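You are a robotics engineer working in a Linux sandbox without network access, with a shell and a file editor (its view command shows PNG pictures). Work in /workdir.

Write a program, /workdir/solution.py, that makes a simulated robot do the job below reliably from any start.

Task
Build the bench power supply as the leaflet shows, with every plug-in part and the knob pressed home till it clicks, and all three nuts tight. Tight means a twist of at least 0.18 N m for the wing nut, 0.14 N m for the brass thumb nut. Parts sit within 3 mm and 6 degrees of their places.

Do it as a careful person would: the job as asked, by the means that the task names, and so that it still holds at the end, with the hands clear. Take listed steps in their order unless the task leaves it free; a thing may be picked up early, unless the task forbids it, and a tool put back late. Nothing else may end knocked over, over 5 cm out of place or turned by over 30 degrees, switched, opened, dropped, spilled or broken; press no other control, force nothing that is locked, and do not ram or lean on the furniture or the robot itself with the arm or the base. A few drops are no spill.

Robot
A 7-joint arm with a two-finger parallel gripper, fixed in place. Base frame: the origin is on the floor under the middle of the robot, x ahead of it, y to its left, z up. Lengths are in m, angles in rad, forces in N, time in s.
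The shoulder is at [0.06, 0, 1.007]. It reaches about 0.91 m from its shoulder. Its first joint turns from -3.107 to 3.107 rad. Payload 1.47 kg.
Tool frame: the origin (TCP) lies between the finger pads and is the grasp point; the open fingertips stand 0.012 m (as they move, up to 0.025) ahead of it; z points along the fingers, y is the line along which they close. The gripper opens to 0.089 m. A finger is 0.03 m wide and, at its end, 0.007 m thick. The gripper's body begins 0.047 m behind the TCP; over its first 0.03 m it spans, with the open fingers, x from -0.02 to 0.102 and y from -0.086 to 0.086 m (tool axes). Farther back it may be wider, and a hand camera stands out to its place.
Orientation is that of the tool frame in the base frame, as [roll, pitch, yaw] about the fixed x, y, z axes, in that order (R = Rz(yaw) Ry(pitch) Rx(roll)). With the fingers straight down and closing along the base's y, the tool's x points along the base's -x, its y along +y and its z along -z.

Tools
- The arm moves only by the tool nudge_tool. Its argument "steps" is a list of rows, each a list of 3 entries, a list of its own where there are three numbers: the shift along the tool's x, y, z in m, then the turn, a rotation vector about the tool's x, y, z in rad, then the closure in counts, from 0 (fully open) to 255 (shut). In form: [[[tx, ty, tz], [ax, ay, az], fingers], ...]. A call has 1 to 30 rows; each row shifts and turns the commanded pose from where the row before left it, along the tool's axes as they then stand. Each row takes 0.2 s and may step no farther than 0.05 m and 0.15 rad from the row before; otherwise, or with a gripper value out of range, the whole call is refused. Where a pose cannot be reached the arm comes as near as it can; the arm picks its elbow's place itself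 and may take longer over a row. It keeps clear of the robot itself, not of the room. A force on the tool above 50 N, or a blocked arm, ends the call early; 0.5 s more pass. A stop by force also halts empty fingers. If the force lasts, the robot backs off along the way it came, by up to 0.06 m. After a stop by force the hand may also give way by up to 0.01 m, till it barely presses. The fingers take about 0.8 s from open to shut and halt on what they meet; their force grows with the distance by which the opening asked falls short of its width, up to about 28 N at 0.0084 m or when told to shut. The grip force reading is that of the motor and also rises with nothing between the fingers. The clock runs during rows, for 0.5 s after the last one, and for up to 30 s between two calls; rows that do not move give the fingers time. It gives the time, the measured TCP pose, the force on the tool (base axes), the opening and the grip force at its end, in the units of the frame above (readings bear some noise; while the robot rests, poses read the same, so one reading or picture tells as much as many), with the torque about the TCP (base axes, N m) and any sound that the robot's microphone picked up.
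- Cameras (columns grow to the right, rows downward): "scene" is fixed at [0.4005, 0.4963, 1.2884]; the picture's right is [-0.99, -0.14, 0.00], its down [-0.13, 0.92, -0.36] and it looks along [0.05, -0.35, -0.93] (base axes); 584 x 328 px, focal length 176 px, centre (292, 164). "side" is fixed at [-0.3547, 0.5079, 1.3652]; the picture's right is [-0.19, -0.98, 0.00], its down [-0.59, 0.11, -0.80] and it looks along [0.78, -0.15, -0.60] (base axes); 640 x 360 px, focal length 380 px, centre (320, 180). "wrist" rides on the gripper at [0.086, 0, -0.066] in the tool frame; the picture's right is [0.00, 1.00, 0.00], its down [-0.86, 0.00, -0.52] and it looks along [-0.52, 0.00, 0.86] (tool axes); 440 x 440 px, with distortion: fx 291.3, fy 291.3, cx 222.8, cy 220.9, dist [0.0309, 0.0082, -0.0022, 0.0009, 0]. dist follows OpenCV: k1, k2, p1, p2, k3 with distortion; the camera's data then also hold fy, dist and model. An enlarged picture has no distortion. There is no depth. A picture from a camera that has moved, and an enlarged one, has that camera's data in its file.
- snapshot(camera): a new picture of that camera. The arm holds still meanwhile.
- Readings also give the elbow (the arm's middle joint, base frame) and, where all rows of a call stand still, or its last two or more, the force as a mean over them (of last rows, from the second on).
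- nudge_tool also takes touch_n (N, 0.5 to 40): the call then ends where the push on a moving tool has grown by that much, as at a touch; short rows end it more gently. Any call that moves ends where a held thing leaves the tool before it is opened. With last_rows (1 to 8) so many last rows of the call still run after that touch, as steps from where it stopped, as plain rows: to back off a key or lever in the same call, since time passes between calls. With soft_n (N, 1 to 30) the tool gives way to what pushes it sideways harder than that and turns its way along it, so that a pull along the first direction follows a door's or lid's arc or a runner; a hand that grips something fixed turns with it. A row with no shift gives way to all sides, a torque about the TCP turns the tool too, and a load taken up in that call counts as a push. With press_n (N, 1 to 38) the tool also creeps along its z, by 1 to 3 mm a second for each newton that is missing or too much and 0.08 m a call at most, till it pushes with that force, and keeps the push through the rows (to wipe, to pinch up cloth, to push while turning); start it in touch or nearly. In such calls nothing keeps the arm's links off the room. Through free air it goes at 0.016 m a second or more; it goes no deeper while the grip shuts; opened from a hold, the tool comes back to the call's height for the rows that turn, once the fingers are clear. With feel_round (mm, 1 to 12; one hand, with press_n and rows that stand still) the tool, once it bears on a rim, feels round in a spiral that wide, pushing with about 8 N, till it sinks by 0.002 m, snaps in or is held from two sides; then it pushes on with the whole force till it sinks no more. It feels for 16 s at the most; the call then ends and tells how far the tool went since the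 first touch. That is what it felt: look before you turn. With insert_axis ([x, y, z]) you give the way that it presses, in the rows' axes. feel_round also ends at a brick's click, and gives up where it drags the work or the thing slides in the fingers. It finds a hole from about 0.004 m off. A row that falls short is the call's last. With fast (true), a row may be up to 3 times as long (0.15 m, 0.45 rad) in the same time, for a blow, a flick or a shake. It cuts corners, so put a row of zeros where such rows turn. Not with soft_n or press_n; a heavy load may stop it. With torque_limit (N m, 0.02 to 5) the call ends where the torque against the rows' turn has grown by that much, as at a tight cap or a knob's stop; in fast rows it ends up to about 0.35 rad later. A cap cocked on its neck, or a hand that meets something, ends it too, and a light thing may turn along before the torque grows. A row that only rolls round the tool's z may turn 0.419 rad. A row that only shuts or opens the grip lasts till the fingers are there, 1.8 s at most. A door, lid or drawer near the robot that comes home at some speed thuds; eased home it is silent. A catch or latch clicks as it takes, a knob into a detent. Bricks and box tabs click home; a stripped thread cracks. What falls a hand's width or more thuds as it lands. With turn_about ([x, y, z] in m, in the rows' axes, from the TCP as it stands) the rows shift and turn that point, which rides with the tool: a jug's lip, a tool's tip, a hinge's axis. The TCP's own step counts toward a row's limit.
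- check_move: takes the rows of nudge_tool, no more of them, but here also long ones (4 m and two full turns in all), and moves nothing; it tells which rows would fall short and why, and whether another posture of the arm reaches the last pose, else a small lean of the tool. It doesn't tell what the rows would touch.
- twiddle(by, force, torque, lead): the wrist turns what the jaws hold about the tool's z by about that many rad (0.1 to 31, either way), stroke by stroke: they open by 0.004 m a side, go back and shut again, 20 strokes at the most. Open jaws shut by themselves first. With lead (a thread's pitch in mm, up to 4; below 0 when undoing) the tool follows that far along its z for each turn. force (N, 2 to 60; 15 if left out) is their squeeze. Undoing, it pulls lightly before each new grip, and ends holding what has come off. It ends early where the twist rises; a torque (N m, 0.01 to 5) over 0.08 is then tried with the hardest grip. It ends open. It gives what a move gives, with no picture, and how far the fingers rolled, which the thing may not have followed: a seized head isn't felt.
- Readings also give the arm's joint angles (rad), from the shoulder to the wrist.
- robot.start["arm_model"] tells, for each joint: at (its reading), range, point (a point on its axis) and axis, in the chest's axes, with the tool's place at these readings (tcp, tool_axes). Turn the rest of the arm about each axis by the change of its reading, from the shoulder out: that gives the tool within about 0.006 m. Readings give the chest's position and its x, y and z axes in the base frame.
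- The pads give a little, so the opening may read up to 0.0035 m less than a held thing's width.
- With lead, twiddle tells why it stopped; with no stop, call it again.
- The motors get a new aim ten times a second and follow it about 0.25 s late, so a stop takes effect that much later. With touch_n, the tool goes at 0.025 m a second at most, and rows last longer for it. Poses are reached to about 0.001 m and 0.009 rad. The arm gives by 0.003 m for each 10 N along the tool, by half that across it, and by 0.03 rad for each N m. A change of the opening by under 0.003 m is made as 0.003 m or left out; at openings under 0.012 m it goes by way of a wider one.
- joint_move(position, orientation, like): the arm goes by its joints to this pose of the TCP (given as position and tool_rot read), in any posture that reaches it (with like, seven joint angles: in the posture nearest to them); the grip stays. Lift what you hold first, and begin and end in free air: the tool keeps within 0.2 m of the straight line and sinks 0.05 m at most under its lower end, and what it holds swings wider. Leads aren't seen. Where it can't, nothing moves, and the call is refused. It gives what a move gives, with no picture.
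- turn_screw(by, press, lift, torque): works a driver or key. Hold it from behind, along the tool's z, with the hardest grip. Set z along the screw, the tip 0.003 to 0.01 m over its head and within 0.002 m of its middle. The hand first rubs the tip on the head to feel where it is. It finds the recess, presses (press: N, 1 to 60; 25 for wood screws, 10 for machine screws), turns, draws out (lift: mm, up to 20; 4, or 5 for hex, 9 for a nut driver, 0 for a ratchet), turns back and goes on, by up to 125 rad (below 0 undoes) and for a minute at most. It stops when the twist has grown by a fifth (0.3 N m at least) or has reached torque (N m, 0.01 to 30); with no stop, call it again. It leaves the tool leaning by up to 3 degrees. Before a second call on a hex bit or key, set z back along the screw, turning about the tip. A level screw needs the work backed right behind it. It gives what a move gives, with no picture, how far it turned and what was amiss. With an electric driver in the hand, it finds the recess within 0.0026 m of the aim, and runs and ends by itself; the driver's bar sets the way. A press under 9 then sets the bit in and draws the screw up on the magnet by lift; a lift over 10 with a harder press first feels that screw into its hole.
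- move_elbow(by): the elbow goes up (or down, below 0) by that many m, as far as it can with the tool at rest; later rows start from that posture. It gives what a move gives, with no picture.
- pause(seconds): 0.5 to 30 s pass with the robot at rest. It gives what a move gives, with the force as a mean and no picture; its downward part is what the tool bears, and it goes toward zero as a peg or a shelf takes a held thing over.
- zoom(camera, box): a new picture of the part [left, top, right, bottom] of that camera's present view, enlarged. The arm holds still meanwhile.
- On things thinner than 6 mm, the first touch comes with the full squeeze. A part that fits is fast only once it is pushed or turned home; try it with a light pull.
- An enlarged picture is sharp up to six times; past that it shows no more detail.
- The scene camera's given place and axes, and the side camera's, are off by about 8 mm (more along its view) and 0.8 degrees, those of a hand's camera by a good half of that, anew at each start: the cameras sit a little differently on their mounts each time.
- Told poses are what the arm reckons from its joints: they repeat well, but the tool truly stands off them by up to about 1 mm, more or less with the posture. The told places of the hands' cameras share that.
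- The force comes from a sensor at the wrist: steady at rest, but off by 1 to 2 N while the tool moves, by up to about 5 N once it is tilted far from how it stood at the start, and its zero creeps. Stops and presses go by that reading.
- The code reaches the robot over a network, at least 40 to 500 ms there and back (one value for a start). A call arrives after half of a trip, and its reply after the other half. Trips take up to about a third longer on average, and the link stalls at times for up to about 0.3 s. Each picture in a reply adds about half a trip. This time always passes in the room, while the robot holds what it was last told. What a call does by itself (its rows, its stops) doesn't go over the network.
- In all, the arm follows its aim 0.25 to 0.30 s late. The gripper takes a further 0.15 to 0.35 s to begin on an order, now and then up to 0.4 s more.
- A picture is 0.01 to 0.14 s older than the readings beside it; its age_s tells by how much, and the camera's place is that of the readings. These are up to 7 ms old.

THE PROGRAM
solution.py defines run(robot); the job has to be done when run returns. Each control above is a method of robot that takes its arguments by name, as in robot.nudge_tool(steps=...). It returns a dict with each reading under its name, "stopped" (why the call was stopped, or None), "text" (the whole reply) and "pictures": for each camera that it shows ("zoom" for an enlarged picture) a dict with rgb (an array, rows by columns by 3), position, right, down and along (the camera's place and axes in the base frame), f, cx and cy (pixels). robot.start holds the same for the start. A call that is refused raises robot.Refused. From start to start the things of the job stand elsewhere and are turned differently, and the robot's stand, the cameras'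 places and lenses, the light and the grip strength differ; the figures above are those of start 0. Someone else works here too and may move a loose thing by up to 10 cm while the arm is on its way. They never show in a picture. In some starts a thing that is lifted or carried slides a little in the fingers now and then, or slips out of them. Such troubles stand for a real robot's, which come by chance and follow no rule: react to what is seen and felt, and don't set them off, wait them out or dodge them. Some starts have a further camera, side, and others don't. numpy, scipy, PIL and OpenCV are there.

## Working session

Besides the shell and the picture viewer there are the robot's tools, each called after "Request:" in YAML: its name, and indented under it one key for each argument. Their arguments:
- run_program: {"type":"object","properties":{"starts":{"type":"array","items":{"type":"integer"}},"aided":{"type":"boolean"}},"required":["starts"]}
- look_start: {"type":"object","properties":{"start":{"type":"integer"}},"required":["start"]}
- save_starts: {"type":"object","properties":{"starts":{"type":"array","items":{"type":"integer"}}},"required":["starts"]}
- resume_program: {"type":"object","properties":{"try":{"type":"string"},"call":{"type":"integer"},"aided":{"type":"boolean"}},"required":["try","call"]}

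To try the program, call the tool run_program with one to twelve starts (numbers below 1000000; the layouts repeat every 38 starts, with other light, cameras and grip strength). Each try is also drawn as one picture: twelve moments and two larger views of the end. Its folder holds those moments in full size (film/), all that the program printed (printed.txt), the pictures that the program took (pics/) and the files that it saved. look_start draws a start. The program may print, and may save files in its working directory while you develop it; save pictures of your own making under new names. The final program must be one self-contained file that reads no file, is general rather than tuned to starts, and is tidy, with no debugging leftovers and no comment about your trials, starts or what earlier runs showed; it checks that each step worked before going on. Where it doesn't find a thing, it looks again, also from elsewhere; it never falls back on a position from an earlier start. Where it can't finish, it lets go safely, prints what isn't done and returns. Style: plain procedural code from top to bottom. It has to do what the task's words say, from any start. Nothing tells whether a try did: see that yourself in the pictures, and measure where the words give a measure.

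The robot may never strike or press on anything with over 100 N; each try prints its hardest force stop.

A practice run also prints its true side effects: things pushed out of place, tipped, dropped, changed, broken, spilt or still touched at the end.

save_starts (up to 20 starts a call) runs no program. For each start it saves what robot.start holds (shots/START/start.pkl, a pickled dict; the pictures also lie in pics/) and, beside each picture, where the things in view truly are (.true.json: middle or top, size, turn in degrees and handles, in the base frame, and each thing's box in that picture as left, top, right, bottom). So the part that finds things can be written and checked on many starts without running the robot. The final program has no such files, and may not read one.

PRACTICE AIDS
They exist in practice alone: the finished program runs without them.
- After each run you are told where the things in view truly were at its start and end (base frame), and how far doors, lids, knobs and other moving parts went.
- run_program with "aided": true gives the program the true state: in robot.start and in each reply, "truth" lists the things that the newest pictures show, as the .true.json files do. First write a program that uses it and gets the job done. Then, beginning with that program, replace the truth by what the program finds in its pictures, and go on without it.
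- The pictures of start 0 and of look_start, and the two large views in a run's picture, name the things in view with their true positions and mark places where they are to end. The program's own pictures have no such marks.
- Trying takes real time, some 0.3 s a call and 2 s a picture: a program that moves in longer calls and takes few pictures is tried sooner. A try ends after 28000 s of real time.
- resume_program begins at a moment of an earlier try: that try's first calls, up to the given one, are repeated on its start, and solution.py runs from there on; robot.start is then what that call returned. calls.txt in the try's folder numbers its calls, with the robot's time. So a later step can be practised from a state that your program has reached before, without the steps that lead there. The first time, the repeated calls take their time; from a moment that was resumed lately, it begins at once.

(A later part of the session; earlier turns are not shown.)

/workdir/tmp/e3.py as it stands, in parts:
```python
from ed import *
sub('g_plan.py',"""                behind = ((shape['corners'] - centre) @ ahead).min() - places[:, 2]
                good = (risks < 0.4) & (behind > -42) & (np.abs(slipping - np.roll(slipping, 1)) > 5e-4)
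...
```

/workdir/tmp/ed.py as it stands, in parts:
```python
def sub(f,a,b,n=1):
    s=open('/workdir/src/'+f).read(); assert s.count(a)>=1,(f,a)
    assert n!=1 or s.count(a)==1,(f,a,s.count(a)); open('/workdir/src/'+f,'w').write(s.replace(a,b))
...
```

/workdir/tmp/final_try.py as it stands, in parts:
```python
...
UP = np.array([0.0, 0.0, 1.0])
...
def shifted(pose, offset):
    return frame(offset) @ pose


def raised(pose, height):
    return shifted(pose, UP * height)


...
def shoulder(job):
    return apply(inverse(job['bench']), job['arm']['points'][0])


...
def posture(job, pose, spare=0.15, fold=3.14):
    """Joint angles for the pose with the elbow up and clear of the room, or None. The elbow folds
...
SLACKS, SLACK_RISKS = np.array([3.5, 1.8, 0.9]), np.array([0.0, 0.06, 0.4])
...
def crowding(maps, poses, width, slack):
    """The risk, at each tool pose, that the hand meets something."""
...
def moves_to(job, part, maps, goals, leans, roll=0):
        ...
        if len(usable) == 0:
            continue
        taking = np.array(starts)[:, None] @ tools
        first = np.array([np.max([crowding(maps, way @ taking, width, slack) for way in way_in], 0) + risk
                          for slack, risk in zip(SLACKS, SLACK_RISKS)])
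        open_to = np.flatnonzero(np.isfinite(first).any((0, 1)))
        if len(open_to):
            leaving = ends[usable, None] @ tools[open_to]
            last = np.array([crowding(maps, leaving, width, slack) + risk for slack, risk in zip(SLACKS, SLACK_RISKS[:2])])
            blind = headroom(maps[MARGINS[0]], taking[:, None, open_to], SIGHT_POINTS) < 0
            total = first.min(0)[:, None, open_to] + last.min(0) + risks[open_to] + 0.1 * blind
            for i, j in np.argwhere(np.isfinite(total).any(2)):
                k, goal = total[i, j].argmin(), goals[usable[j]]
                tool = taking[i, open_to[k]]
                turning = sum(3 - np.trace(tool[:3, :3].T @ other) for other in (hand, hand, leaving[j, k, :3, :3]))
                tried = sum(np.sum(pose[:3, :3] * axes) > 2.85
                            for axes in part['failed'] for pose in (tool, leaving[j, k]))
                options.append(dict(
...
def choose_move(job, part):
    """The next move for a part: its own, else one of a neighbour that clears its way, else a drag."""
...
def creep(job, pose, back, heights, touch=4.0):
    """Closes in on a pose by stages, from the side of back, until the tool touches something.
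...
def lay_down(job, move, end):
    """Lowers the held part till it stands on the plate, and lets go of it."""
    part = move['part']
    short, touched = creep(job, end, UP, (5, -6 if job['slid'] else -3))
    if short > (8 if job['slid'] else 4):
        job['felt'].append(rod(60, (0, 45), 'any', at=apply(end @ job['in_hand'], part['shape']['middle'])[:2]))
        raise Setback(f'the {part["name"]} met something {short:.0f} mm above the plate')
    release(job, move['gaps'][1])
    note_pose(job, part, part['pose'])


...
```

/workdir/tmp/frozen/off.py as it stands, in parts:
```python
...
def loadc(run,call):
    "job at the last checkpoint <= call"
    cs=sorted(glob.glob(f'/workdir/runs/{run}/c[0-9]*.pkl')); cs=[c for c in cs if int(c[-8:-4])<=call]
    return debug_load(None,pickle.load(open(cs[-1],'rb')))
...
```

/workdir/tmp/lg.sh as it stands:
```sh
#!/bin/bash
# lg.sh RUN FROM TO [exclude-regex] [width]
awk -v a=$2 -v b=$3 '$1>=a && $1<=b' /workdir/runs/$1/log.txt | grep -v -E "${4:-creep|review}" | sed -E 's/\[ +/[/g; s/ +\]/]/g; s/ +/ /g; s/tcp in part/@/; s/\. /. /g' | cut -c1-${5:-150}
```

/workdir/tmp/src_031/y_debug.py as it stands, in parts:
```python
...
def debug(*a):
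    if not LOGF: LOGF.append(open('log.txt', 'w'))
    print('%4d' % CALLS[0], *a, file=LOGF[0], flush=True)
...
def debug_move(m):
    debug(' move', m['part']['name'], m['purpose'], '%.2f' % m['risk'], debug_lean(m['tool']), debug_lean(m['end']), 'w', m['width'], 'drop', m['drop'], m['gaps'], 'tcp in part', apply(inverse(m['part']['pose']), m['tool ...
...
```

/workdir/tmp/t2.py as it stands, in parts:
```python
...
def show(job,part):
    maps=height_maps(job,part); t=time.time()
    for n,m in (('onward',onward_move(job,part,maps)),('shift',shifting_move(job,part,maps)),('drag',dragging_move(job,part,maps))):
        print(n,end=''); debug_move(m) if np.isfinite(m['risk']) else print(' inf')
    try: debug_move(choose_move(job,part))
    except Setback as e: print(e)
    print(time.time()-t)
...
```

```bash
cd /workdir/tmp && python - <<'E'
from ed import *
sub('h_hand.py',"""    short, touched = creep(job, end, UP, (5, -6 if job['slid'] else -3))
    debug('  down', round(short, 2), touched)""","""    short, _ = creep(job, end, UP, (5, -6 if job['slid'] else -3))
    debug('  down', round(short, 2), _)""")
sub('g_plan.py',"""            last = np.array([crowding(maps, leaving, width, slack) + risk for slack, risk in zip(SLACKS, SLACK_RISKS[:2])])""",
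"""            last = np.array([crowding(maps, leaving, width, slack) + risk
                             for slack, risk in zip(SLACKS, SLACK_RISKS[:2])])""")
E
cd .. && python final.py tmp/final_try.py && ./build.sh z_dev && python -c "import solution" && cp -r src tmp/src_033
```

```text
2304 lines; longest 119 ; over 120: 0
```

Request:
run_program:
  starts: [96,70,72,75,59,60,61,62,63,64,65,66]

```text
start 96: the program ran to its end; ended at 1831 s after 1144 calls; force stops 0; side effects: none; picture: runs/033_start96/film.png
truly, at the start (base frame, m): red rubber pad middle [0.162, 0.685, 0.762], turned -45.0 degrees; copper ring transformer middle [0.098, 0.622, 0.765], turned -45.0 degrees; steel clamp disc middle [0.035, 0.558, 0.764], turned -45.0 degrees; white spacer middle [0.428, 0.046, 0.757], turned 49.0 degrees; white spacer middle [0.414, 0.122, 0.768], turned 170.0 degrees; black meter panel middle [0.254, 0.296, 0.77], turned -45.0 degrees; wing nut middle [0.18, 0.598, 0.757], turned -136.0 degrees; orange plug-in relay middle [0.657, 0.116, 0.758], turned -45.0 degrees; white plug-in relay middle [0.499, 0.118, 0.761], turned 97.0 degrees; purple plug-in relay middle [0.547, 0.307, 0.774], turned -45.0 degrees; red blade fuse middle [0.16, 0.423, 0.756], turned 118.0 degrees; yellow blade fuse middle [0.231, 0.561, 0.756], turned 128.0 degrees; finned rectifier middle [0.137, 0.565, 0.765], turned 67.0 degrees; green regulator card middle [0.59, 0.144, 0.782], turned -45.0 degrees; green terminal block middle [0.634, 0.145, 0.757], turned 28.0 degrees; blue can capacitor middle [0.435, 0.176, 0.764], turned 129.0 degrees
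truly, at the end (base frame, m): red rubber pad middle [0.332, 0.512, 0.764], turned -42.0 degrees; copper ring transformer middle [0.333, 0.512, 0.78], turned -38.0 degrees; steel clamp disc middle [0.333, 0.513, 0.797], turned -49.0 degrees; white spacer middle [0.377, 0.314, 0.78], turned 56.0 degrees; white spacer middle [0.272, 0.42, 0.78], turned -146.0 degrees; black meter panel middle [0.325, 0.367, 0.807], turned -45.0 degrees; wing nut middle [0.333, 0.513, 0.808], turned -131.0 degrees; orange plug-in relay middle [0.357, 0.416, 0.786], turned -45.0 degrees; white plug-in relay middle [0.383, 0.389, 0.786], turned -45.0 degrees; purple plug-in relay middle [0.41, 0.362, 0.786], turned -45.0 degrees; red blade fuse middle [0.279, 0.475, 0.779], turned -45.0 degrees; yellow blade fuse middle [0.311, 0.442, 0.779], turned -45.0 degrees; finned rectifier middle [0.385, 0.47, 0.783], turned 135.0 degrees; green regulator card middle [0.48, 0.361, 0.794], turned -45.0 degrees; green terminal block middle [0.428, 0.307, 0.78], turned -46.0 degrees; blue can capacitor middle [0.451, 0.403, 0.784], turned 23.0 degrees
The power supply is built.

start 70: the program ran to its end; ended at 1817 s after 1337 calls; force stops 0; side effects: none; picture: runs/033_start70/film.png
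truly, at the start (base frame, m): red rubber pad middle [0.233, 0.685, 0.762], turned -45.0 degrees; copper ring transformer middle [0.132, 0.657, 0.765], turned -107.0 degrees; steel clamp disc middle [0.105, 0.558, 0.764], turned -45.0 degrees; white spacer middle [0.495, 0.072, 0.768], turned -14.0 degrees; white spacer middle [0.78, 0.16, 0.746], turned 44.0 degrees; black meter panel middle [0.325, 0.296, 0.77], turned -45.0 degrees; wing nut middle [0.331, 0.621, 0.757], turned -129.0 degrees; orange plug-in relay middle [0.598, 0.02, 0.761], turned 38.0 degrees; white plug-in relay middle [0.559, 0.103, 0.761], turned -16.0 degrees; purple plug-in relay middle [0.623, 0.271, 0.761], turned 40.0 degrees; red blade fuse middle [0.211, 0.47, 0.756], turned 179.0 degrees; yellow blade fuse middle [0.136, 0.488, 0.756], turned 140.0 degrees; finned rectifier middle [0.308, 0.673, 0.765], turned -14.0 degrees; green regulator card middle [0.66, 0.144, 0.782], turned -45.0 degrees; green terminal block middle [0.516, 0.129, 0.757], turned 85.0 degrees; blue can capacitor middle [0.54, 0.227, 0.764], turned 9.0 degrees
truly, at the end (base frame, m): red rubber pad middle [0.404, 0.513, 0.764], turned -15.0 degrees; copper ring transformer middle [0.403, 0.513, 0.78], turned -104.0 degrees; steel clamp disc middle [0.404, 0.512, 0.797], turned -45.0 degrees; white spacer middle [0.447, 0.314, 0.78], turned -2.0 degrees; white spacer middle [0.342, 0.42, 0.78], turned 82.0 degrees; black meter panel middle [0.395, 0.366, 0.807], turned -45.0 degrees; orange plug-in relay middle [0.427, 0.416, 0.786], turned -45.0 degrees; white plug-in relay middle [0.454, 0.389, 0.786], turned -45.0 degrees; purple plug-in relay middle [0.481, 0.362, 0.786], turned -45.0 degrees; red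 blade fuse middle [0.35, 0.474, 0.779], turned -45.0 degrees; yellow blade fuse middle [0.382, 0.442, 0.779], turned -45.0 degrees; finned rectifier middle [0.456, 0.47, 0.783], turned 135.0 degrees; green regulator card middle [0.551, 0.361, 0.795], turned -45.0 degrees; green terminal block middle [0.499, 0.307, 0.78], turned -45.0 degrees; blue can capacitor middle [0.522, 0.403, 0.784], turned 114.0 degrees; blue can capacitor middle [0.491, 0.434, 0.784], turned 164.0 degrees
rubber pad: the rubber pad has slid too far in the fingers
wing nut: the fingers closed to 13 mm instead of 32 mm
purple relay: the purple relay slipped out of the fingers
meter panel: the meter panel slipped out of the fingers
thumb nut: the thumb nut slipped out of the fingers
The power supply is built.

start 72: the program ran to its end; ended at 1626 s after 1138 calls; force stops 0; side effects: none; picture: runs/033_start72/film.png
truly, at the start (base frame, m): red rubber pad middle [0.549, 0.27, 0.762], turned -90.0 degrees; copper ring transformer middle [0.455, 0.249, 0.765], turned 21.0 degrees; steel clamp disc middle [0.369, 0.27, 0.764], turned -90.0 degrees; white spacer middle [0.315, -0.226, 0.768], turned 122.0 degrees; white spacer middle [0.354, -0.358, 0.768], turned 36.0 degrees; black meter panel middle [0.339, -0.07, 0.77], turned -90.0 degrees; wing nut middle [0.346, 0.158, 0.757], turned 143.0 degrees; orange plug-in relay middle [0.526, -0.495, 0.75], turned 62.0 degrees; white plug-in relay middle [0.446, -0.366, 0.761], turned -69.0 degrees; purple plug-in relay middle [0.404, -0.23, 0.761], turned 111.0 degrees; red blade fuse middle [0.539, 0.155, 0.756], turned -178.0 degrees; yellow blade fuse middle [0.348, 0.053, 0.756], turned -128.0 degrees;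 finned rectifier middle [0.597, 0.215, 0.765], turned -2.0 degrees; green regulator card middle [0.469, -0.415, 0.782], turned -90.0 degrees; green terminal block middle [0.404, -0.476, 0.755], turned -90.0 degrees; blue can capacitor middle [0.297, -0.405, 0.763], turned 86.0 degrees
truly, at the end (base frame, m): red rubber pad middle [0.547, 0.027, 0.764], turned -93.0 degrees; copper ring transformer middle [0.547, 0.028, 0.78], turned 3.0 degrees; steel clamp disc middle [0.547, 0.028, 0.797], turned -84.0 degrees; white spacer middle [0.438, -0.144, 0.78], turned 123.0 degrees; white spacer middle [0.438, 0.006, 0.78], turned 39.0 degrees; black meter panel middle [0.439, -0.069, 0.807], turned -90.0 degrees; wing nut middle [0.547, 0.028, 0.808], turned -152.0 degrees; orange plug-in relay middle [0.496, -0.057, 0.786], turned -90.0 degrees; white plug-in relay middle [0.496, -0.096, 0.786], turned -90.0 degrees; purple plug-in relay middle [0.496, -0.133, 0.786], turned -90.0 degrees; red blade fuse middle [0.482, 0.039, 0.779], turned -90.0 degrees; yellow blade fuse middle [0.482, -0.007, 0.779], turned -90.0 degrees; finned rectifier middle [0.554, -0.039, 0.783], turned 90.0 degrees; green regulator card middle [0.544, -0.183, 0.795], turned -90.0 degrees; green terminal block middle [0.47, -0.186, 0.78], turned -90.0 degrees; blue can capacitor middle [0.554, -0.089, 0.784], turned -131.0 degrees
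capacitor: the capacitor is not where it was seen
The power supply is built.

start 75: the program ran to its end; ended at 1887 s after 1104 calls; force stops 0; side effects: none; picture: runs/033_start75/film.png
truly, at the start (base frame, m): red rubber pad middle [0.233, 0.685, 0.762], turned -45.0 degrees; copper ring transformer middle [0.136, 0.65, 0.765], turned 138.0 degrees; steel clamp disc middle [0.105, 0.558, 0.764], turned -45.0 degrees; white spacer middle [0.771, 0.189, 0.768], turned -114.0 degrees; white spacer middle [0.624, 0.163, 0.768], turned 28.0 degrees; black meter panel middle [0.325, 0.296, 0.77], turned -45.0 degrees; wing nut middle [0.316, 0.605, 0.757], turned -148.0 degrees; orange plug-in relay middle [0.635, 0.209, 0.761], turned 27.0 degrees; white plug-in relay middle [0.748, 0.131, 0.756], turned -45.0 degrees; purple plug-in relay middle [0.431, 0.106, 0.756], turned -134.0 degrees; red blade fuse middle [0.334, 0.676, 0.749], turned -45.0 degrees; yellow blade fuse middle [0.196, 0.483, 0.756], turned 3.0 degrees; finned rectifier middle [0.263, 0.405, 0.765], turned 56.0 degrees; green regulator card middle [0.66, 0.144, 0.782], turned -45.0 degrees; green terminal block middle [0.673, 0.093, 0.757], turned -31.0 degrees; blue can capacitor middle [0.614, -0.012, 0.753], turned 42.0 degrees
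truly, at the end (base frame, m): red rubber pad middle [0.405, 0.513, 0.764], turned -49.0 degrees; copper ring transformer middle [0.405, 0.513, 0.78], turned 123.0 degrees; steel clamp disc middle [0.405, 0.514, 0.797], turned -41.0 degrees; white spacer middle [0.344, 0.421, 0.78], turned -55.0 degrees; white spacer middle [0.449, 0.315, 0.78], turned 24.0 degrees; black meter panel middle [0.396, 0.368, 0.807], turned -45.0 degrees; wing nut middle [0.405, 0.513, 0.808], turned 166.0 degrees; orange plug-in relay middle [0.428, 0.417, 0.786], turned -45.0 degrees; white plug-in relay middle [0.455, 0.39, 0.786], turned -45.0 degrees; purple plug-in relay middle [0.482, 0.363, 0.786], turned -45.0 degrees; red blade fuse middle [0.335, 0.677, 0.749], turned -45.0 degrees; yellow blade fuse middle [0.383, 0.443, 0.779], turned -45.0 degrees; finned rectifier middle [0.457, 0.471, 0.783], turned 135.0 degrees; green regulator card middle [0.552, 0.362, 0.794], turned -45.0 degrees; green terminal block middle [0.501, 0.308, 0.78], turned 135.0 degrees; blue can capacitor middle [0.523, 0.404, 0.784], turned -17.0 degrees
red fuse: the pose is out of reach
red fuse: the pose is out of reach
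red fuse: the pose is out of reach
red fuse: the pose is out of reach
red fuse: the pose is out of reach
red fuse: the pose is out of reach
Skipped: the red fuse could not be fitted
Not done: red fuse

start 59: the program ran to its end; ended at 1682 s after 1128 calls; force stops 0; side effects: none; picture: runs/033_start59/film.png
truly, at the start (base frame, m): red rubber pad middle [0.233, 0.614, 0.762], turned -45.0 degrees; copper ring transformer middle [0.141, 0.589, 0.765], turned -29.0 degrees; steel clamp disc middle [0.105, 0.487, 0.764], turned -45.0 degrees; white spacer middle [0.549, 0.228, 0.768], turned 172.0 degrees; white spacer middle [0.693, 0.044, 0.768], turned -141.0 degrees; black meter panel middle [0.325, 0.226, 0.77], turned -45.0 degrees; wing nut middle [0.293, 0.507, 0.757], turned 65.0 degrees; orange plug-in relay middle [0.66, 0.194, 0.774], turned -45.0 degrees; white plug-in relay middle [0.577, 0.059, 0.761], turned 65.0 degrees; purple plug-in relay middle [0.754, 0.131, 0.761], turned 39.0 degrees; red blade fuse middle [0.325, 0.614, 0.749], turned 135.0 degrees; yellow blade fuse middle [0.167, 0.475, 0.756], turned 115.0 degrees; finned rectifier middle [0.366, 0.538, 0.765], turned 58.0 degrees; green regulator card middle [0.66, 0.074, 0.782], turned -45.0 degrees; green terminal block middle [0.489, 0.06, 0.757], turned 55.0 degrees; blue can capacitor middle [0.533, 0.157, 0.764], turned 15.0 degrees
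truly, at the end (base frame, m): red rubber pad middle [0.403, 0.442, 0.764], turned -50.0 degrees; copper ring transformer middle [0.403, 0.441, 0.78], turned -50.0 degrees; steel clamp disc middle [0.404, 0.441, 0.797], turned -39.0 degrees; white spacer middle [0.342, 0.348, 0.78], turned 178.0 degrees; black meter panel middle [0.395, 0.295, 0.807], turned -45.0 degrees; wing nut middle [0.403, 0.441, 0.808], turned 24.0 degrees; orange plug-in relay middle [0.427, 0.345, 0.786], turned -45.0 degrees; white plug-in relay middle [0.454, 0.318, 0.786], turned -45.0 degrees; purple plug-in relay middle [0.481, 0.291, 0.786], turned -45.0 degrees; red blade fuse middle [0.349, 0.403, 0.779], turned -45.0 degrees; yellow blade fuse middle [0.382, 0.371, 0.779], turned -45.0 degrees; finned rectifier middle [0.455, 0.399, 0.783], turned -45.0 degrees; green regulator card middle [0.55, 0.29, 0.794], turned -45.0 degrees; green terminal block middle [0.499, 0.236, 0.78], turned -45.0 degrees; blue can capacitor middle [0.491, 0.363, 0.784], turned -15.0 degrees; blue can capacitor middle [0.522, 0.332, 0.784], turned 158.0 degrees
red fuse: a finger met something 6 mm short of the grasp
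red fuse: a finger met something 6 mm short of the grasp
thumb nut: the fingers closed to 0 mm instead of 20 mm
The power supply is built.

start 60: the program ran to its end; ended at 1652 s after 1131 calls; force stops 0; side effects: none; picture: runs/033_start60/film.png
truly, at the start (base frame, m): red rubber pad middle [0.233, 0.685, 0.762], turned -45.0 degrees; copper ring transformer middle [0.169, 0.622, 0.765], turned -45.0 degrees; steel clamp disc middle [0.105, 0.558, 0.764], turned -45.0 degrees; white spacer middle [0.428, 0.176, 0.768], turned 46.0 degrees; white spacer middle [0.678, 0.09, 0.768], turned 68.0 degrees; black meter panel middle [0.325, 0.296, 0.77], turned -45.0 degrees; wing nut middle [0.12, 0.486, 0.757], turned 37.0 degrees; orange plug-in relay middle [0.634, 0.065, 0.761], turned -61.0 degrees; white plug-in relay middle [0.558, 0.077, 0.761], turned -114.0 degrees; purple plug-in relay middle [0.761, 0.206, 0.761], turned 162.0 degrees; red blade fuse middle [0.159, 0.448, 0.756], turned 108.0 degrees; yellow blade fuse middle [0.33, 0.646, 0.756], turned 48.0 degrees; finned rectifier middle [0.234, 0.404, 0.765], turned 26.0 degrees; green regulator card middle [0.66, 0.144, 0.782], turned -45.0 degrees; green terminal block middle [0.664, 0.019, 0.746], turned -4.0 degrees; blue can capacitor middle [0.664, 0.345, 0.759], turned 45.0 degrees
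truly, at the end (base frame, m): red rubber pad middle [0.405, 0.512, 0.764], turned -38.0 degrees; copper ring transformer middle [0.406, 0.512, 0.78], turned -51.0 degrees; steel clamp disc middle [0.405, 0.512, 0.797], turned -50.0 degrees; white spacer middle [0.45, 0.313, 0.78], turned 36.0 degrees; white spacer middle [0.344, 0.419, 0.78], turned 69.0 degrees; black meter panel middle [0.397, 0.367, 0.807], turned -45.0 degrees; wing nut middle [0.405, 0.512, 0.808], turned -23.0 degrees; orange plug-in relay middle [0.429, 0.416, 0.786], turned -45.0 degrees; white plug-in relay middle [0.456, 0.389, 0.786], turned -45.0 degrees; purple plug-in relay middle [0.483, 0.362, 0.786], turned -45.0 degrees; red blade fuse middle [0.351, 0.474, 0.779], turned -45.0 degrees; yellow blade fuse middle [0.383, 0.442, 0.779], turned -45.0 degrees; finned rectifier middle [0.457, 0.47, 0.783], turned -45.0 degrees; green regulator card middle [0.552, 0.361, 0.795], turned -45.0 degrees; green terminal block middle [0.501, 0.307, 0.78], turned -45.0 degrees; blue can capacitor middle [0.524, 0.403, 0.784], turned 42.0 degrees
orange relay: the orange relay slipped out of the fingers
The power supply is built.

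start 61: the program ran to its end; ended at 1983 s after 1186 calls; force stops 0; side effects: none; picture: runs/033_start61/film.png
truly, at the start (base frame, m): red rubber pad middle [0.499, 0.27, 0.762], turned -90.0 degrees; copper ring transformer middle [0.415, 0.346, 0.761], turned -104.0 degrees; steel clamp disc middle [0.319, 0.27, 0.764], turned -90.0 degrees; white spacer middle [0.332, -0.227, 0.768], turned -116.0 degrees; white spacer middle [0.414, -0.483, 0.757], turned -5.0 degrees; black meter panel middle [0.289, -0.07, 0.77], turned -90.0 degrees; wing nut middle [0.398, 0.172, 0.757], turned 143.0 degrees; orange plug-in relay middle [0.356, -0.388, 0.761], turned 75.0 degrees; white plug-in relay middle [0.301, -0.359, 0.761], turned 130.0 degrees; purple plug-in relay middle [0.228, -0.258, 0.756], turned -163.0 degrees; red blade fuse middle [0.45, 0.209, 0.756], turned -142.0 degrees; yellow blade fuse middle [0.308, 0.193, 0.756], turned 81.0 degrees; finned rectifier middle [0.456, 0.116, 0.765], turned -21.0 degrees; green regulator card middle [0.419, -0.415, 0.782], turned -90.0 degrees; green terminal block middle [0.511, -0.492, 0.746], turned -163.0 degrees; blue can capacitor middle [0.454, -0.235, 0.764], turned 13.0 degrees
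truly, at the end (base frame, m): red rubber pad middle [0.498, 0.026, 0.764], turned -78.0 degrees; copper ring transformer middle [0.499, 0.027, 0.78], turned -98.0 degrees; steel clamp disc middle [0.498, 0.027, 0.797], turned -80.0 degrees; white spacer middle [0.39, 0.005, 0.78], turned -66.0 degrees; white spacer middle [0.39, -0.145, 0.78], turned 3.0 degrees; black meter panel middle [0.39, -0.07, 0.807], turned -90.0 degrees; wing nut middle [0.462, 0.217, 0.757], turned -47.0 degrees; orange plug-in relay middle [0.447, -0.058, 0.786], turned -90.0 degrees; white plug-in relay middle [0.447, -0.096, 0.786], turned -90.0 degrees; purple plug-in relay middle [0.447, -0.134, 0.786], turned -90.0 degrees; red blade fuse middle [0.433, 0.037, 0.779], turned -90.0 degrees; yellow blade fuse middle [0.433, -0.009, 0.779], turned -90.0 degrees; finned rectifier middle [0.505, -0.04, 0.783], turned 90.0 degrees; green regulator card middle [0.496, -0.184, 0.794], turned -90.0 degrees; green terminal block middle [0.421, -0.186, 0.78], turned -90.0 degrees; blue can capacitor middle [0.505, -0.134, 0.784], turned 8.0 degrees
rubber pad: the rubber pad slipped out of the fingers
wing nut: the wing nut slipped out of the fingers
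wing nut: the wing nut slipped out of the fingers
wing nut: the fingers closed to 9 mm instead of 17 mm
wing nut: the fingers closed to 9 mm instead of 17 mm
wing nut: the fingers closed to 9 mm instead of 17 mm
wing nut: the fingers closed to 10 mm instead of 17 mm
Skipped: the wing nut could not be fitted
Not done: wing nut

start 62: the program ran to its end; ended at 1779 s after 1286 calls; force stops 0; side effects: none; picture: runs/033_start62/film.png
truly, at the start (base frame, m): red rubber pad middle [0.127, 0.721, 0.762], turned -45.0 degrees; copper ring transformer middle [0.003, 0.699, 0.762], turned -112.0 degrees; steel clamp disc middle [-0.001, 0.593, 0.764], turned -45.0 degrees; white spacer middle [0.417, 0.106, 0.768], turned 97.0 degrees; white spacer middle [0.617, 0.211, 0.768], turned 2.0 degrees; black meter panel middle [0.218, 0.332, 0.77], turned -45.0 degrees; wing nut middle [0.109, 0.574, 0.757], turned -159.0 degrees; orange plug-in relay middle [0.614, 0.142, 0.757], turned -45.0 degrees; white plug-in relay middle [0.523, 0.279, 0.761], turned -127.0 degrees; purple plug-in relay middle [0.371, 0.146, 0.761], turned -129.0 degrees; red blade fuse middle [0.145, 0.674, 0.758], turned -130.0 degrees; yellow blade fuse middle [0.227, 0.612, 0.756], turned -47.0 degrees; finned rectifier middle [0.212, 0.689, 0.765], turned -36.0 degrees; green regulator card middle [0.554, 0.18, 0.782], turned -45.0 degrees; green terminal block middle [0.494, 0.171, 0.757], turned 66.0 degrees; blue can capacitor middle [0.685, 0.206, 0.758], turned -25.0 degrees
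truly, at the end (base frame, m): red rubber pad middle [0.297, 0.548, 0.764], turned -43.0 degrees; copper ring transformer middle [0.296, 0.548, 0.78], turned -107.0 degrees; steel clamp disc middle [0.297, 0.548, 0.797], turned -43.0 degrees; white spacer middle [0.236, 0.455, 0.78], turned 67.0 degrees; white spacer middle [0.343, 0.349, 0.78], turned 3.0 degrees; black meter panel middle [0.289, 0.402, 0.807], turned -45.0 degrees; wing nut middle [0.297, 0.548, 0.808], turned -174.0 degrees; orange plug-in relay middle [0.321, 0.451, 0.786], turned -45.0 degrees; white plug-in relay middle [0.348, 0.424, 0.786], turned -45.0 degrees; purple plug-in relay middle [0.375, 0.398, 0.786], turned -45.0 degrees; red blade fuse middle [0.243, 0.509, 0.779], turned -45.0 degrees; yellow blade fuse middle [0.276, 0.477, 0.779], turned -45.0 degrees; finned rectifier middle [0.35, 0.505, 0.783], turned 135.0 degrees; green regulator card middle [0.445, 0.397, 0.794], turned -45.0 degrees; green terminal block middle [0.394, 0.343, 0.78], turned 135.0 degrees; blue can capacitor middle [0.416, 0.439, 0.784], turned 67.0 degrees
rectifier: the rectifier is not where it was seen
rectifier: the rectifier is not where it was seen
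The power supply is built.

start 63: the program ran to its end; ended at 1714 s after 1151 calls; force stops 0; side effects: none; picture: runs/033_start63/film.png
truly, at the start (base frame, m): red rubber pad middle [0.549, 0.32, 0.762], turned -90.0 degrees; copper ring transformer middle [0.357, 0.397, 0.761], turned -15.0 degrees; steel clamp disc middle [0.369, 0.32, 0.764], turned -90.0 degrees; white spacer middle [0.432, -0.203, 0.768], turned 24.0 degrees; white spacer middle [0.484, -0.308, 0.768], turned -155.0 degrees; black meter panel middle [0.339, -0.02, 0.77], turned -90.0 degrees; wing nut middle [0.488, 0.268, 0.757], turned 35.0 degrees; orange plug-in relay middle [0.456, -0.273, 0.761], turned 73.0 degrees; white plug-in relay middle [0.522, -0.402, 0.761], turned 19.0 degrees; purple plug-in relay middle [0.597, -0.225, 0.761], turned 155.0 degrees; red blade fuse middle [0.418, 0.26, 0.756], turned -76.0 degrees; yellow blade fuse middle [0.346, 0.121, 0.756], turned 171.0 degrees; finned rectifier middle [0.559, 0.194, 0.765], turned -9.0 degrees; green regulator card middle [0.469, -0.365, 0.782], turned -90.0 degrees; green terminal block middle [0.421, -0.453, 0.746], turned -38.0 degrees; blue can capacitor middle [0.479, -0.22, 0.772], turned -90.0 degrees
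truly, at the end (base frame, m): red rubber pad middle [0.549, 0.077, 0.764], turned -87.0 degrees; copper ring transformer middle [0.549, 0.076, 0.78], turned -10.0 degrees; steel clamp disc middle [0.549, 0.076, 0.797], turned -86.0 degrees; white spacer middle [0.44, 0.055, 0.78], turned -8.0 degrees; white spacer middle [0.439, -0.096, 0.78], turned -175.0 degrees; black meter panel middle [0.44, -0.02, 0.807], turned -90.0 degrees; wing nut middle [0.549, 0.076, 0.808], turned -11.0 degrees; orange plug-in relay middle [0.497, -0.009, 0.786], turned -90.0 degrees; white plug-in relay middle [0.497, -0.047, 0.786], turned -90.0 degrees; purple plug-in relay middle [0.497, -0.085, 0.786], turned -90.0 degrees; red blade fuse middle [0.484, 0.088, 0.779], turned -90.0 degrees; yellow blade fuse middle [0.484, 0.042, 0.779], turned -90.0 degrees; finned rectifier middle [0.556, 0.009, 0.783], turned -90.0 degrees; green regulator card middle [0.545, -0.135, 0.795], turned -90.0 degrees; green terminal block middle [0.471, -0.136, 0.78], turned -90.0 degrees; blue can capacitor middle [0.555, -0.085, 0.784], turned -84.0 degrees
wing nut: the fingers closed to 14 mm on the wing nut
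The power supply is built.

start 64: the program ran to its end; ended at 1789 s after 1054 calls; force stops 0; side effects: none; picture: runs/033_start64/film.png
truly, at the start (base frame, m): red rubber pad middle [0.549, 0.32, 0.762], turned -90.0 degrees; copper ring transformer middle [0.459, 0.32, 0.765], turned -90.0 degrees; steel clamp disc middle [0.369, 0.32, 0.764], turned -90.0 degrees; white spacer middle [0.594, -0.4, 0.768], turned -36.0 degrees; white spacer middle [0.335, -0.393, 0.768], turned 91.0 degrees; black meter panel middle [0.339, -0.02, 0.77], turned -90.0 degrees; wing nut middle [0.344, 0.135, 0.757], turned -64.0 degrees; orange plug-in relay middle [0.375, -0.338, 0.761], turned 5.0 degrees; white plug-in relay middle [0.467, -0.319, 0.761], turned 2.0 degrees; purple plug-in relay middle [0.516, -0.211, 0.761], turned -67.0 degrees; red blade fuse middle [0.397, 0.194, 0.756], turned 56.0 degrees; yellow blade fuse middle [0.477, 0.22, 0.756], turned 6.0 degrees; finned rectifier middle [0.451, 0.258, 0.765], turned 26.0 degrees; green regulator card middle [0.469, -0.365, 0.782], turned -90.0 degrees; green terminal block middle [0.493, -0.43, 0.754], turned -90.0 degrees; blue can capacitor middle [0.317, -0.22, 0.764], turned 178.0 degrees
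truly, at the end (base frame, m): red rubber pad middle [0.548, 0.077, 0.764], turned -89.0 degrees; copper ring transformer middle [0.548, 0.077, 0.78], turned -102.0 degrees; steel clamp disc middle [0.548, 0.078, 0.797], turned -89.0 degrees; white spacer middle [0.439, -0.094, 0.78], turned 3.0 degrees; white spacer middle [0.44, 0.055, 0.78], turned 97.0 degrees; black meter panel middle [0.439, -0.02, 0.807], turned -90.0 degrees; wing nut middle [0.548, 0.077, 0.808], turned -160.0 degrees; orange plug-in relay middle [0.497, -0.008, 0.786], turned -90.0 degrees; white plug-in relay middle [0.497, -0.046, 0.786], turned -90.0 degrees; purple plug-in relay middle [0.497, -0.083, 0.786], turned -90.0 degrees; red blade fuse middle [0.483, 0.088, 0.779], turned -90.0 degrees; yellow blade fuse middle [0.483, 0.043, 0.779], turned -90.0 degrees; finned rectifier middle [0.555, 0.01, 0.783], turned 90.0 degrees; green regulator card middle [0.545, -0.134, 0.795], turned -90.0 degrees; green terminal block middle [0.471, -0.136, 0.78], turned -90.0 degrees; blue can capacitor middle [0.555, -0.084, 0.784], turned -133.0 degrees
The power supply is built.

start 65: the program ran to its end; ended at 1526 s after 1074 calls; force stops 0; side effects: none; picture: runs/033_start65/film.png
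truly, at the start (base frame, m): red rubber pad middle [0.233, 0.614, 0.762], turned -45.0 degrees; copper ring transformer middle [0.169, 0.551, 0.765], turned -45.0 degrees; steel clamp disc middle [0.105, 0.487, 0.764], turned -45.0 degrees; white spacer middle [0.728, 0.165, 0.768], turned -14.0 degrees; white spacer middle [0.697, -0.003, 0.757], turned -6.0 degrees; black meter panel middle [0.325, 0.226, 0.77], turned -45.0 degrees; wing nut middle [0.205, 0.376, 0.757], turned -93.0 degrees; orange plug-in relay middle [0.572, 0.05, 0.761], turned -27.0 degrees; white plug-in relay middle [0.771, 0.109, 0.761], turned -58.0 degrees; purple plug-in relay middle [0.623, 0.285, 0.761], turned 52.0 degrees; red blade fuse middle [0.212, 0.488, 0.756], turned 93.0 degrees; yellow blade fuse middle [0.238, 0.522, 0.756], turned -76.0 degrees; finned rectifier middle [0.301, 0.511, 0.765], turned 43.0 degrees; green regulator card middle [0.66, 0.074, 0.782], turned -45.0 degrees; green terminal block middle [0.622, 0.134, 0.757], turned 75.0 degrees; blue can capacitor middle [0.524, -0.001, 0.764], turned -4.0 degrees
truly, at the end (base frame, m): red rubber pad middle [0.402, 0.442, 0.764], turned -50.0 degrees; copper ring transformer middle [0.402, 0.442, 0.78], turned -26.0 degrees; steel clamp disc middle [0.402, 0.442, 0.797], turned -47.0 degrees; white spacer middle [0.341, 0.349, 0.78], turned -29.0 degrees; white spacer middle [0.447, 0.243, 0.78], turned -5.0 degrees; black meter panel middle [0.394, 0.296, 0.807], turned -45.0 degrees; wing nut middle [0.403, 0.442, 0.808], turned -115.0 degrees; orange plug-in relay middle [0.426, 0.345, 0.786], turned -45.0 degrees; white plug-in relay middle [0.454, 0.319, 0.786], turned -45.0 degrees; purple plug-in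 relay middle [0.48, 0.292, 0.786], turned -45.0 degrees; red blade fuse middle [0.349, 0.404, 0.779], turned -45.0 degrees; yellow blade fuse middle [0.381, 0.371, 0.779], turned -45.0 degrees; finned rectifier middle [0.455, 0.399, 0.783], turned -45.0 degrees; green regulator card middle [0.55, 0.291, 0.794], turned -45.0 degrees; green terminal block middle [0.499, 0.237, 0.78], turned -45.0 degrees; blue can capacitor middle [0.49, 0.364, 0.784], turned -77.0 degrees
The power supply is built.

start 66: the program ran to its end; ended at 1773 s after 1227 calls; force stops 0; side effects: none; picture: runs/033_start66/film.png
truly, at the start (base frame, m): red rubber pad middle [0.233, 0.685, 0.762], turned -45.0 degrees; copper ring transformer middle [0.151, 0.641, 0.765], turned 105.0 degrees; steel clamp disc middle [0.105, 0.558, 0.764], turned -45.0 degrees; white spacer middle [0.502, 0.061, 0.768], turned -1.0 degrees; white spacer middle [0.596, 0.172, 0.768], turned -140.0 degrees; black meter panel middle [0.325, 0.296, 0.77], turned -45.0 degrees; wing nut middle [0.268, 0.414, 0.757], turned -118.0 degrees; orange plug-in relay middle [0.591, 0.122, 0.761], turned 93.0 degrees; white plug-in relay middle [0.72, 0.168, 0.761], turned 111.0 degrees; purple plug-in relay middle [0.684, 0.294, 0.761], turned 122.0 degrees; red blade fuse middle [0.131, 0.493, 0.756], turned 7.0 degrees; yellow blade fuse middle [0.184, 0.556, 0.756], turned 177.0 degrees; finned rectifier middle [0.317, 0.614, 0.765], turned 50.0 degrees; green regulator card middle [0.66, 0.144, 0.782], turned -45.0 degrees; green terminal block middle [0.705, 0.095, 0.754], turned -45.0 degrees; blue can capacitor middle [0.582, 0.278, 0.764], turned -116.0 degrees
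truly, at the end (base frame, m): red rubber pad middle [0.404, 0.514, 0.764], turned -51.0 degrees; copper ring transformer middle [0.404, 0.512, 0.78], turned 111.0 degrees; steel clamp disc middle [0.404, 0.512, 0.797], turned -52.0 degrees; white spacer middle [0.342, 0.421, 0.78], turned 2.0 degrees; white spacer middle [0.448, 0.314, 0.78], turned -179.0 degrees; black meter panel middle [0.396, 0.367, 0.807], turned -45.0 degrees; wing nut middle [0.404, 0.513, 0.808], turned -146.0 degrees; orange plug-in relay middle [0.428, 0.417, 0.786], turned -45.0 degrees; white plug-in relay middle [0.455, 0.39, 0.786], turned -45.0 degrees; purple plug-in relay middle [0.482, 0.363, 0.786], turned -45.0 degrees; red blade fuse middle [0.351, 0.475, 0.779], turned -45.0 degrees; yellow blade fuse middle [0.383, 0.442, 0.779], turned -45.0 degrees; finned rectifier middle [0.456, 0.47, 0.783], turned 135.0 degrees; green regulator card middle [0.551, 0.362, 0.795], turned -45.0 degrees; green terminal block middle [0.5, 0.308, 0.78], turned -45.0 degrees; blue can capacitor middle [0.492, 0.435, 0.784], turned 156.0 degrees
The power supply is built.
```

```bash
cd /workdir/tmp && grep -n -E "red fuse" ../runs/033_start75/log.txt | sed -E 's/\[ +/[/g; s/ +/ /g' | cut -c1-170 | head -20; echo; grep -n -E "wing nut" ../runs/033_start61/log.txt | sed -E 's/\[ +/[/g; s/ +/ /g' | cut -c1-170 | head -70; grep -h " lift" ../runs/033_*/log.txt | awk '{print $4}' | sort -n | tr '\n' ' '
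```

```text
10: 48 survey red fuse c0.51 e0.44 [-261.95 272.22 2.97] up [-0. -0. -1.]
25: 48 survey red fuse c0.51 e0.44 [-261.95 272.22 2.97] up [-0. -0. -1.]
27: 58 search red fuse NONE
28: 58 search red fuse NONE
29: 88 search red fuse NONE
30: 88 search red fuse c0.73 e0.75 LEAN [-261.25 276. -2.77] up [-0.03 0.82 0.58]
499: 823 move red fuse shift 0.59 2 36l w 29 drop 5.5 [36. 36.] tcp in part [0. 19.5 33.2] to [-317.33 132.42 5.1 ]
500: 823 SETBACK red fuse the pose is out of reach 
503: 824 move red fuse shift 0.64 2 36l w 29 drop 5.5 [36. 36.] tcp in part [0. 19.5 33.2] to [-317.33 132.42 5.1 ]
504: 824 SETBACK red fuse the pose is out of reach 
507: 825 move red fuse shift 0.69 2 36h w 29 drop 5.5 [36. 36.] tcp in part [0. 19.5 33.2] to [-317.33 132.42 5.1 ]
508: 825 SETBACK red fuse the pose is out of reach 
511: 826 move red fuse shift 0.69 2 36l w 29 drop 5.5 [36. 36.] tcp in part [0. 19.5 33.2] to [-317.33 132.42 5.1 ]
512: 826 SETBACK red fuse the pose is out of reach 
515: 827 move red fuse shift 0.74 2 36h w 29 drop 5.5 [36. 36.] tcp in part [0. 19.5 33.2] to [-317.33 132.42 5.1 ]
516: 827 SETBACK red fuse the pose is out of reach 
519: 828 move red fuse shift 0.74 2 36l w 29 drop 5.5 [36. 36.] tcp in part [0. 19.5 33.2] to [-317.33 132.42 5.1 ]
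520: 828 SETBACK red fuse the pose is out of reach 

12: 46 survey wing nut c0.81 e0.82 LEAN [-242.27 108.87 6.3 ] up [0.32 0.95 0.02]
95: 160 move wing nut shift 0.39 0 0 w 16.7 drop 0.0 [23.7 23.7] tcp in part [6.83 20.36 8.3 ] to [248.3 128.6 6.76]
96: 166 close wing nut c0.74 e0.89 [-242.01 109.34 6.85] up [0.32 0.95 0.02] [0.26 0.48 -0.02] [-0. 0. 0.63]
97: 166 move wing nut shift 0.39 0 0 w 16.7 drop 0.0 [23.7 23.7] tcp in part [6.83 20.36 8.3 ] to [248.3 128.6 6.76]
102: 172 ref wing nut c0.00 e0.90 [-242.63 110.18 6.6 ] up [0.32 0.95 0.02] [0.36 0.75 0.37] [0.02 0. -0.01]
104: 178 SETBACK wing nut the wing nut slipped out of the fingers 
107: 190 search wing nut c0.55 e0.77 LEAN [219.98 123.17 6.2 ] up [-0.02 0.83 -0.56]
108: 190 search wing nut c0.55 e0.77 LEAN [219.98 123.17 6.2 ] up [-0.02 0.83 -0.56]
111: 190 move wing nut shift 1.00 2 37l w 31.6 drop 0.0 [38.6 38.6] tcp in part [-0.43 22.48 6.7 ] to [-183.96 232.15 6.76]
112: 194 close wing nut c0.68 e0.85 [220.73 122.7 6.26] up [-0.02 0.83 -0.56] [0.75 -0.47 0.03] [-0. 0. -0.49]
113: 194 move wing nut shift 0.99 2 37l w 31.6 drop 0.0 [38.6 38.6] tcp in part [-0.43 22.48 6.7 ] to [-183.96 232.15 6.76]
118: 200 ref wing nut c0.00 e0.77 [221. 122.81 6.38] up [-0.02 0.83 -0.56] [-0.31 0.37 -0.28] [0. -0. 0.]
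120: 206 held wing nut c0.00 e0.93 [-193.19 229.34 25.71] up [-0.02 1. 0. ] [-0.03 0.17 -0.03] [-0.01 -0. 0.02]
124: 210 move wing nut turn 0.32 59h 30l w 31.6 drop 5.5 [38.6 38.6] tcp in part [-0.38 19.16 25.3 ] to [-342. 128. 0.05]
125: 216 close wing nut c0.76 e0.69 [-191.69 228.59 6.77] up [-0.02 1. 0. ] [0.5 -1.84 -0.01] [0. -0. -2.29]
126: 216 move wing nut turn 0.31 59h 30l w 31.6 drop 5.5 [38.6 38.6] tcp in part [-0.38 19.16 25.3 ] to [-342. 128. 0.05]
131: 222 ref wing nut c0.00 e0.77 [-191.52 228.49 6.42] up [-0.02 1. 0. ] [-0.27 0.31 -0.28] [0.03 -0. -0.02]
133: 226 SETBACK wing nut the wing nut slipped out of the fingers 
136: 240 search wing nut c0.53 e0.69 LEAN [-266.76 176.22 7.27] up [0.36 0.93 0.08]
137: 240 search wing nut c0.53 e0.69 LEAN [-266.75 176.23 7.26] up [0.36 0.93 0.08]
138: 240 move wing nut shift 0.73 45h 45h w 16.7 drop 0.0 [23.7 23.7] tcp in part [1.97 25.07 8.3 ] to [-333.75 126.89 6.76]
139: 244 close wing nut c0.60 e0.81 LEAN [-266.19 176.43 7.26] up [0.37 0.93 0.07] [0.55 0.2 -0. ] [-0.96 0.26 0.1 ]
140: 244 move wing nut shift 0.72 45h 45h w 16.7 drop 0.0 [23.7 23.7] tcp in part [2.37 25.03 8.3 ] to [-333.75 126.89 6.76]
145: 250 SETBACK wing nut the fingers closed to 9 mm instead of 17 mm 
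148: 263 search wing nut c0.53 e0.73 LEAN [-271.09 176.33 6.88] up [0.36 0.93 0.03]
149: 263 search wing nut c0.53 e0.73 LEAN [-271.09 176.33 6.89] up [0.36 0.93 0.04]
152: 267 move wing nut shift 0.75 52h 51h w 16.7 drop 0.0 [23.7 23.7] tcp in part [17.59 17.95 8.3 ] to [-345.74 138.93 6.76]
153: 273 close wing nut c0.70 e0.85 [-270.83 176.11 6.97] up [0.36 0.93 0.03] [0.26 -0.22 0.09] [-0. 0. 0.29]
154: 273 move wing nut shift 0.71 37h 36h w 16.7 drop 0.0 [23.7 23.7] tcp in part [12.34 21.89 8.3 ] to [-345.74 138.93 6.76]
159: 279 SETBACK wing nut the fingers closed to 9 mm instead of 17 mm 
162: 292 search wing nut c0.59 e0.74 LEAN [-274.6 176.07 7.18] up [0.36 0.93 0. ]
163: 292 search wing nut c0.59 e0.74 LEAN [-274.6 176.07 7.18] up [0.36 0.93 0.01]
164: 292 move wing nut shift 0.73 37l 36l w 16.7 drop 0.0 [23.7 23.7] tcp in part [12.48 21.81 8.3 ] to [-345.74 138.93 6.76]
165: 296 close wing nut c0.29 e0.77 [-274.69 176.38 7.18] up [0.36 0.93 0. ] [-0.1 0.32 -0. ] [0. -0. -0.56]
166: 296 move wing nut shift 0.75 45l 44l w 16.7 drop 0.0 [23.7 23.7] tcp in part [14.36 19.41 8.3 ] to [-362.26 141.07 6.76]
171: 302 SETBACK wing nut the fingers closed to 9 mm instead of 17 mm 
174: 315 search wing nut c0.51 e0.77 LEAN [-279.84 176.1 6.83] up [0.33 0.94 0.02]
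175: 315 search wing nut c0.51 e0.77 LEAN [-279.84 176.1 6.84] up [0.33 0.94 0.02]
179: 319 move wing nut shift 0.78 37h 36h w 16.7 drop 0.0 [23.7 23.7] tcp in part [9.74 21. 8.3 ] to [-351.73 139.01 6.76]
180: 325 close wing nut c0.74 e0.78 [-279.09 176.18 6.87] up [0.33 0.94 0.02] [0.76 0.08 0.04] [0. 0. -0.48]
181: 325 move wing nut shift 0.76 37h 36h w 16.7 drop 0.0 [23.7 23.7] tcp in part [9.74 21. 8.3 ] to [-351.73 139.01 6.76]
186: 331 SETBACK wing nut the fingers closed to 10 mm instead of 17 mm 
189: 344 search wing nut c0.63 e0.71 LEAN [-282.68 176.49 7. ] up [0.34 0.94 -0.02]
190: 344 search wing nut c0.63 e0.71 LEAN [-282.68 176.49 7.01] up [0.34 0.94 -0.02]
62 
```

```bash
cd /workdir/tmp && cat > t3.py <<'E'
from off import *
import t2
job=loadc('033_start75',823); part=job['parts'][13]
print(shoulder(job), part['pose'])
m=choose_move(job,part); debug_move(m); print(m['normal'])
t2.show(job,part)
for h in (0,18,50,95): print(h,posture(job,raised(m['tool'],h),fold=3.1))
ab=shifted(m['tool'],25*m['normal'])
for h in (0,22,50,70): print(h,posture(job,raised(ab,h),0.0))
sk=job['skyline']; job['skyline']=sk*0-1e4
for h in (0,22,50,70): print(h,posture(job,raised(ab,h),0.0))
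E
python t3.py; ./lg.sh 033_start75 40 100 creep 130 | tail -14
```

```text
[  23.21 -395.87  254.5 ] [[   1.      0.02    0.02 -261.41]
 [   0.      0.58   -0.82  282.54]
 [  -0.03    0.82    0.58   -6.56]
 [   0.      0.      0.      1.  ]]
 move red fuse shift 0.64 2 36l w 29 drop 5.5 [36. 36.] tcp in part [ 0.  19.5 33.2] to [-317.33  132.42    5.1 ]
[0.02 0.58 0.82]
onward move red fuse hold 0.73 9l 45h w 29 drop 0.0 [36. 36.] tcp in part [ 0.   18.76 34.  ] to [-200.   90.    8.]
shift move red fuse shift 0.51 2 36l w 29 drop 5.5 [36. 36.] tcp in part [ 0.  19.5 33.2] to [-322.41  135.84    5.1 ]
drag inf
 move red fuse shift 0.64 2 36l w 29 drop 5.5 [36. 36.] tcp in part [ 0.  19.5 33.2] to [-317.33  132.42    5.1 ]
15.462205171585083
0 [ 1.19  1.14  0.    0.82  0.01  1.14 -2.75]
18 [ 1.19  1.12  0.    0.81  0.01  1.18 -2.75]
50 [ 1.19  1.09  0.    0.77  0.01  1.25 -2.75]
95 [ 1.19  1.09  0.    0.64  0.01  1.38 -2.75]
0 [ 1.18  1.3   0.    0.47  0.01  1.34 -2.76]
22 None
50 None
70 None
0 [ 1.18  1.3   0.    0.47  0.01  1.34 -2.76]
22 None
50 None
70 None
 48 survey spacer c0.76 e0.86 [305.95 118.07 17.63] up [-0. -0. 1.]
 48 survey rectifier c0.74 e0.75 [-119.93 33.36 13.81] up [1. 0. -0.]
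 48 survey red fuse c0.51 e0.44 [-261.95 272.22 2.97] up [-0. -0. -1.]
 48 CHECKPOINT survey clock 50 cpu 49 real 256 mem 215
 58 search red fuse NONE
 58 search red fuse NONE
 88 search red fuse NONE
 88 search red fuse c0.73 e0.75 LEAN [-261.25 276. -2.77] up [-0.03 0.82 0.58]
 88 review clamp disc c0.85 e0.58 [-339.34 30.21 12.83] up [0. -0. 1.] [0.03 0.09 -0.22] [-0. 0. -0.03]
 88 move rubber pad mount 0.08 0 0 w 54 drop 4.0 [61. 61.] @ [0. 0. 20.14] to [-96.56 209.19 12.]
 92 close rubber pad c0.96 e0.79 [-339.54 209.7 11.27] up [0. 0. 1.] [-0.15 -0.45 -0.08] [0. -0. 14.28]
 92 move rubber pad mount 0.08 0 0 w 54 drop 4.0 [61. 61.] @ [0. 0. 20.14] to [-96.56 209.19 12.]
 97 grip 54 53.8 8.5 [-0.3, -0.1, 0.6] short -0.22 False
 98 ref rubber pad c0.00 e0.81 [-339.51 209.79 11.58] up [-0. 0. 1.] [-0.08 0.16 -0.09] [0.02 -0. 0.]
```

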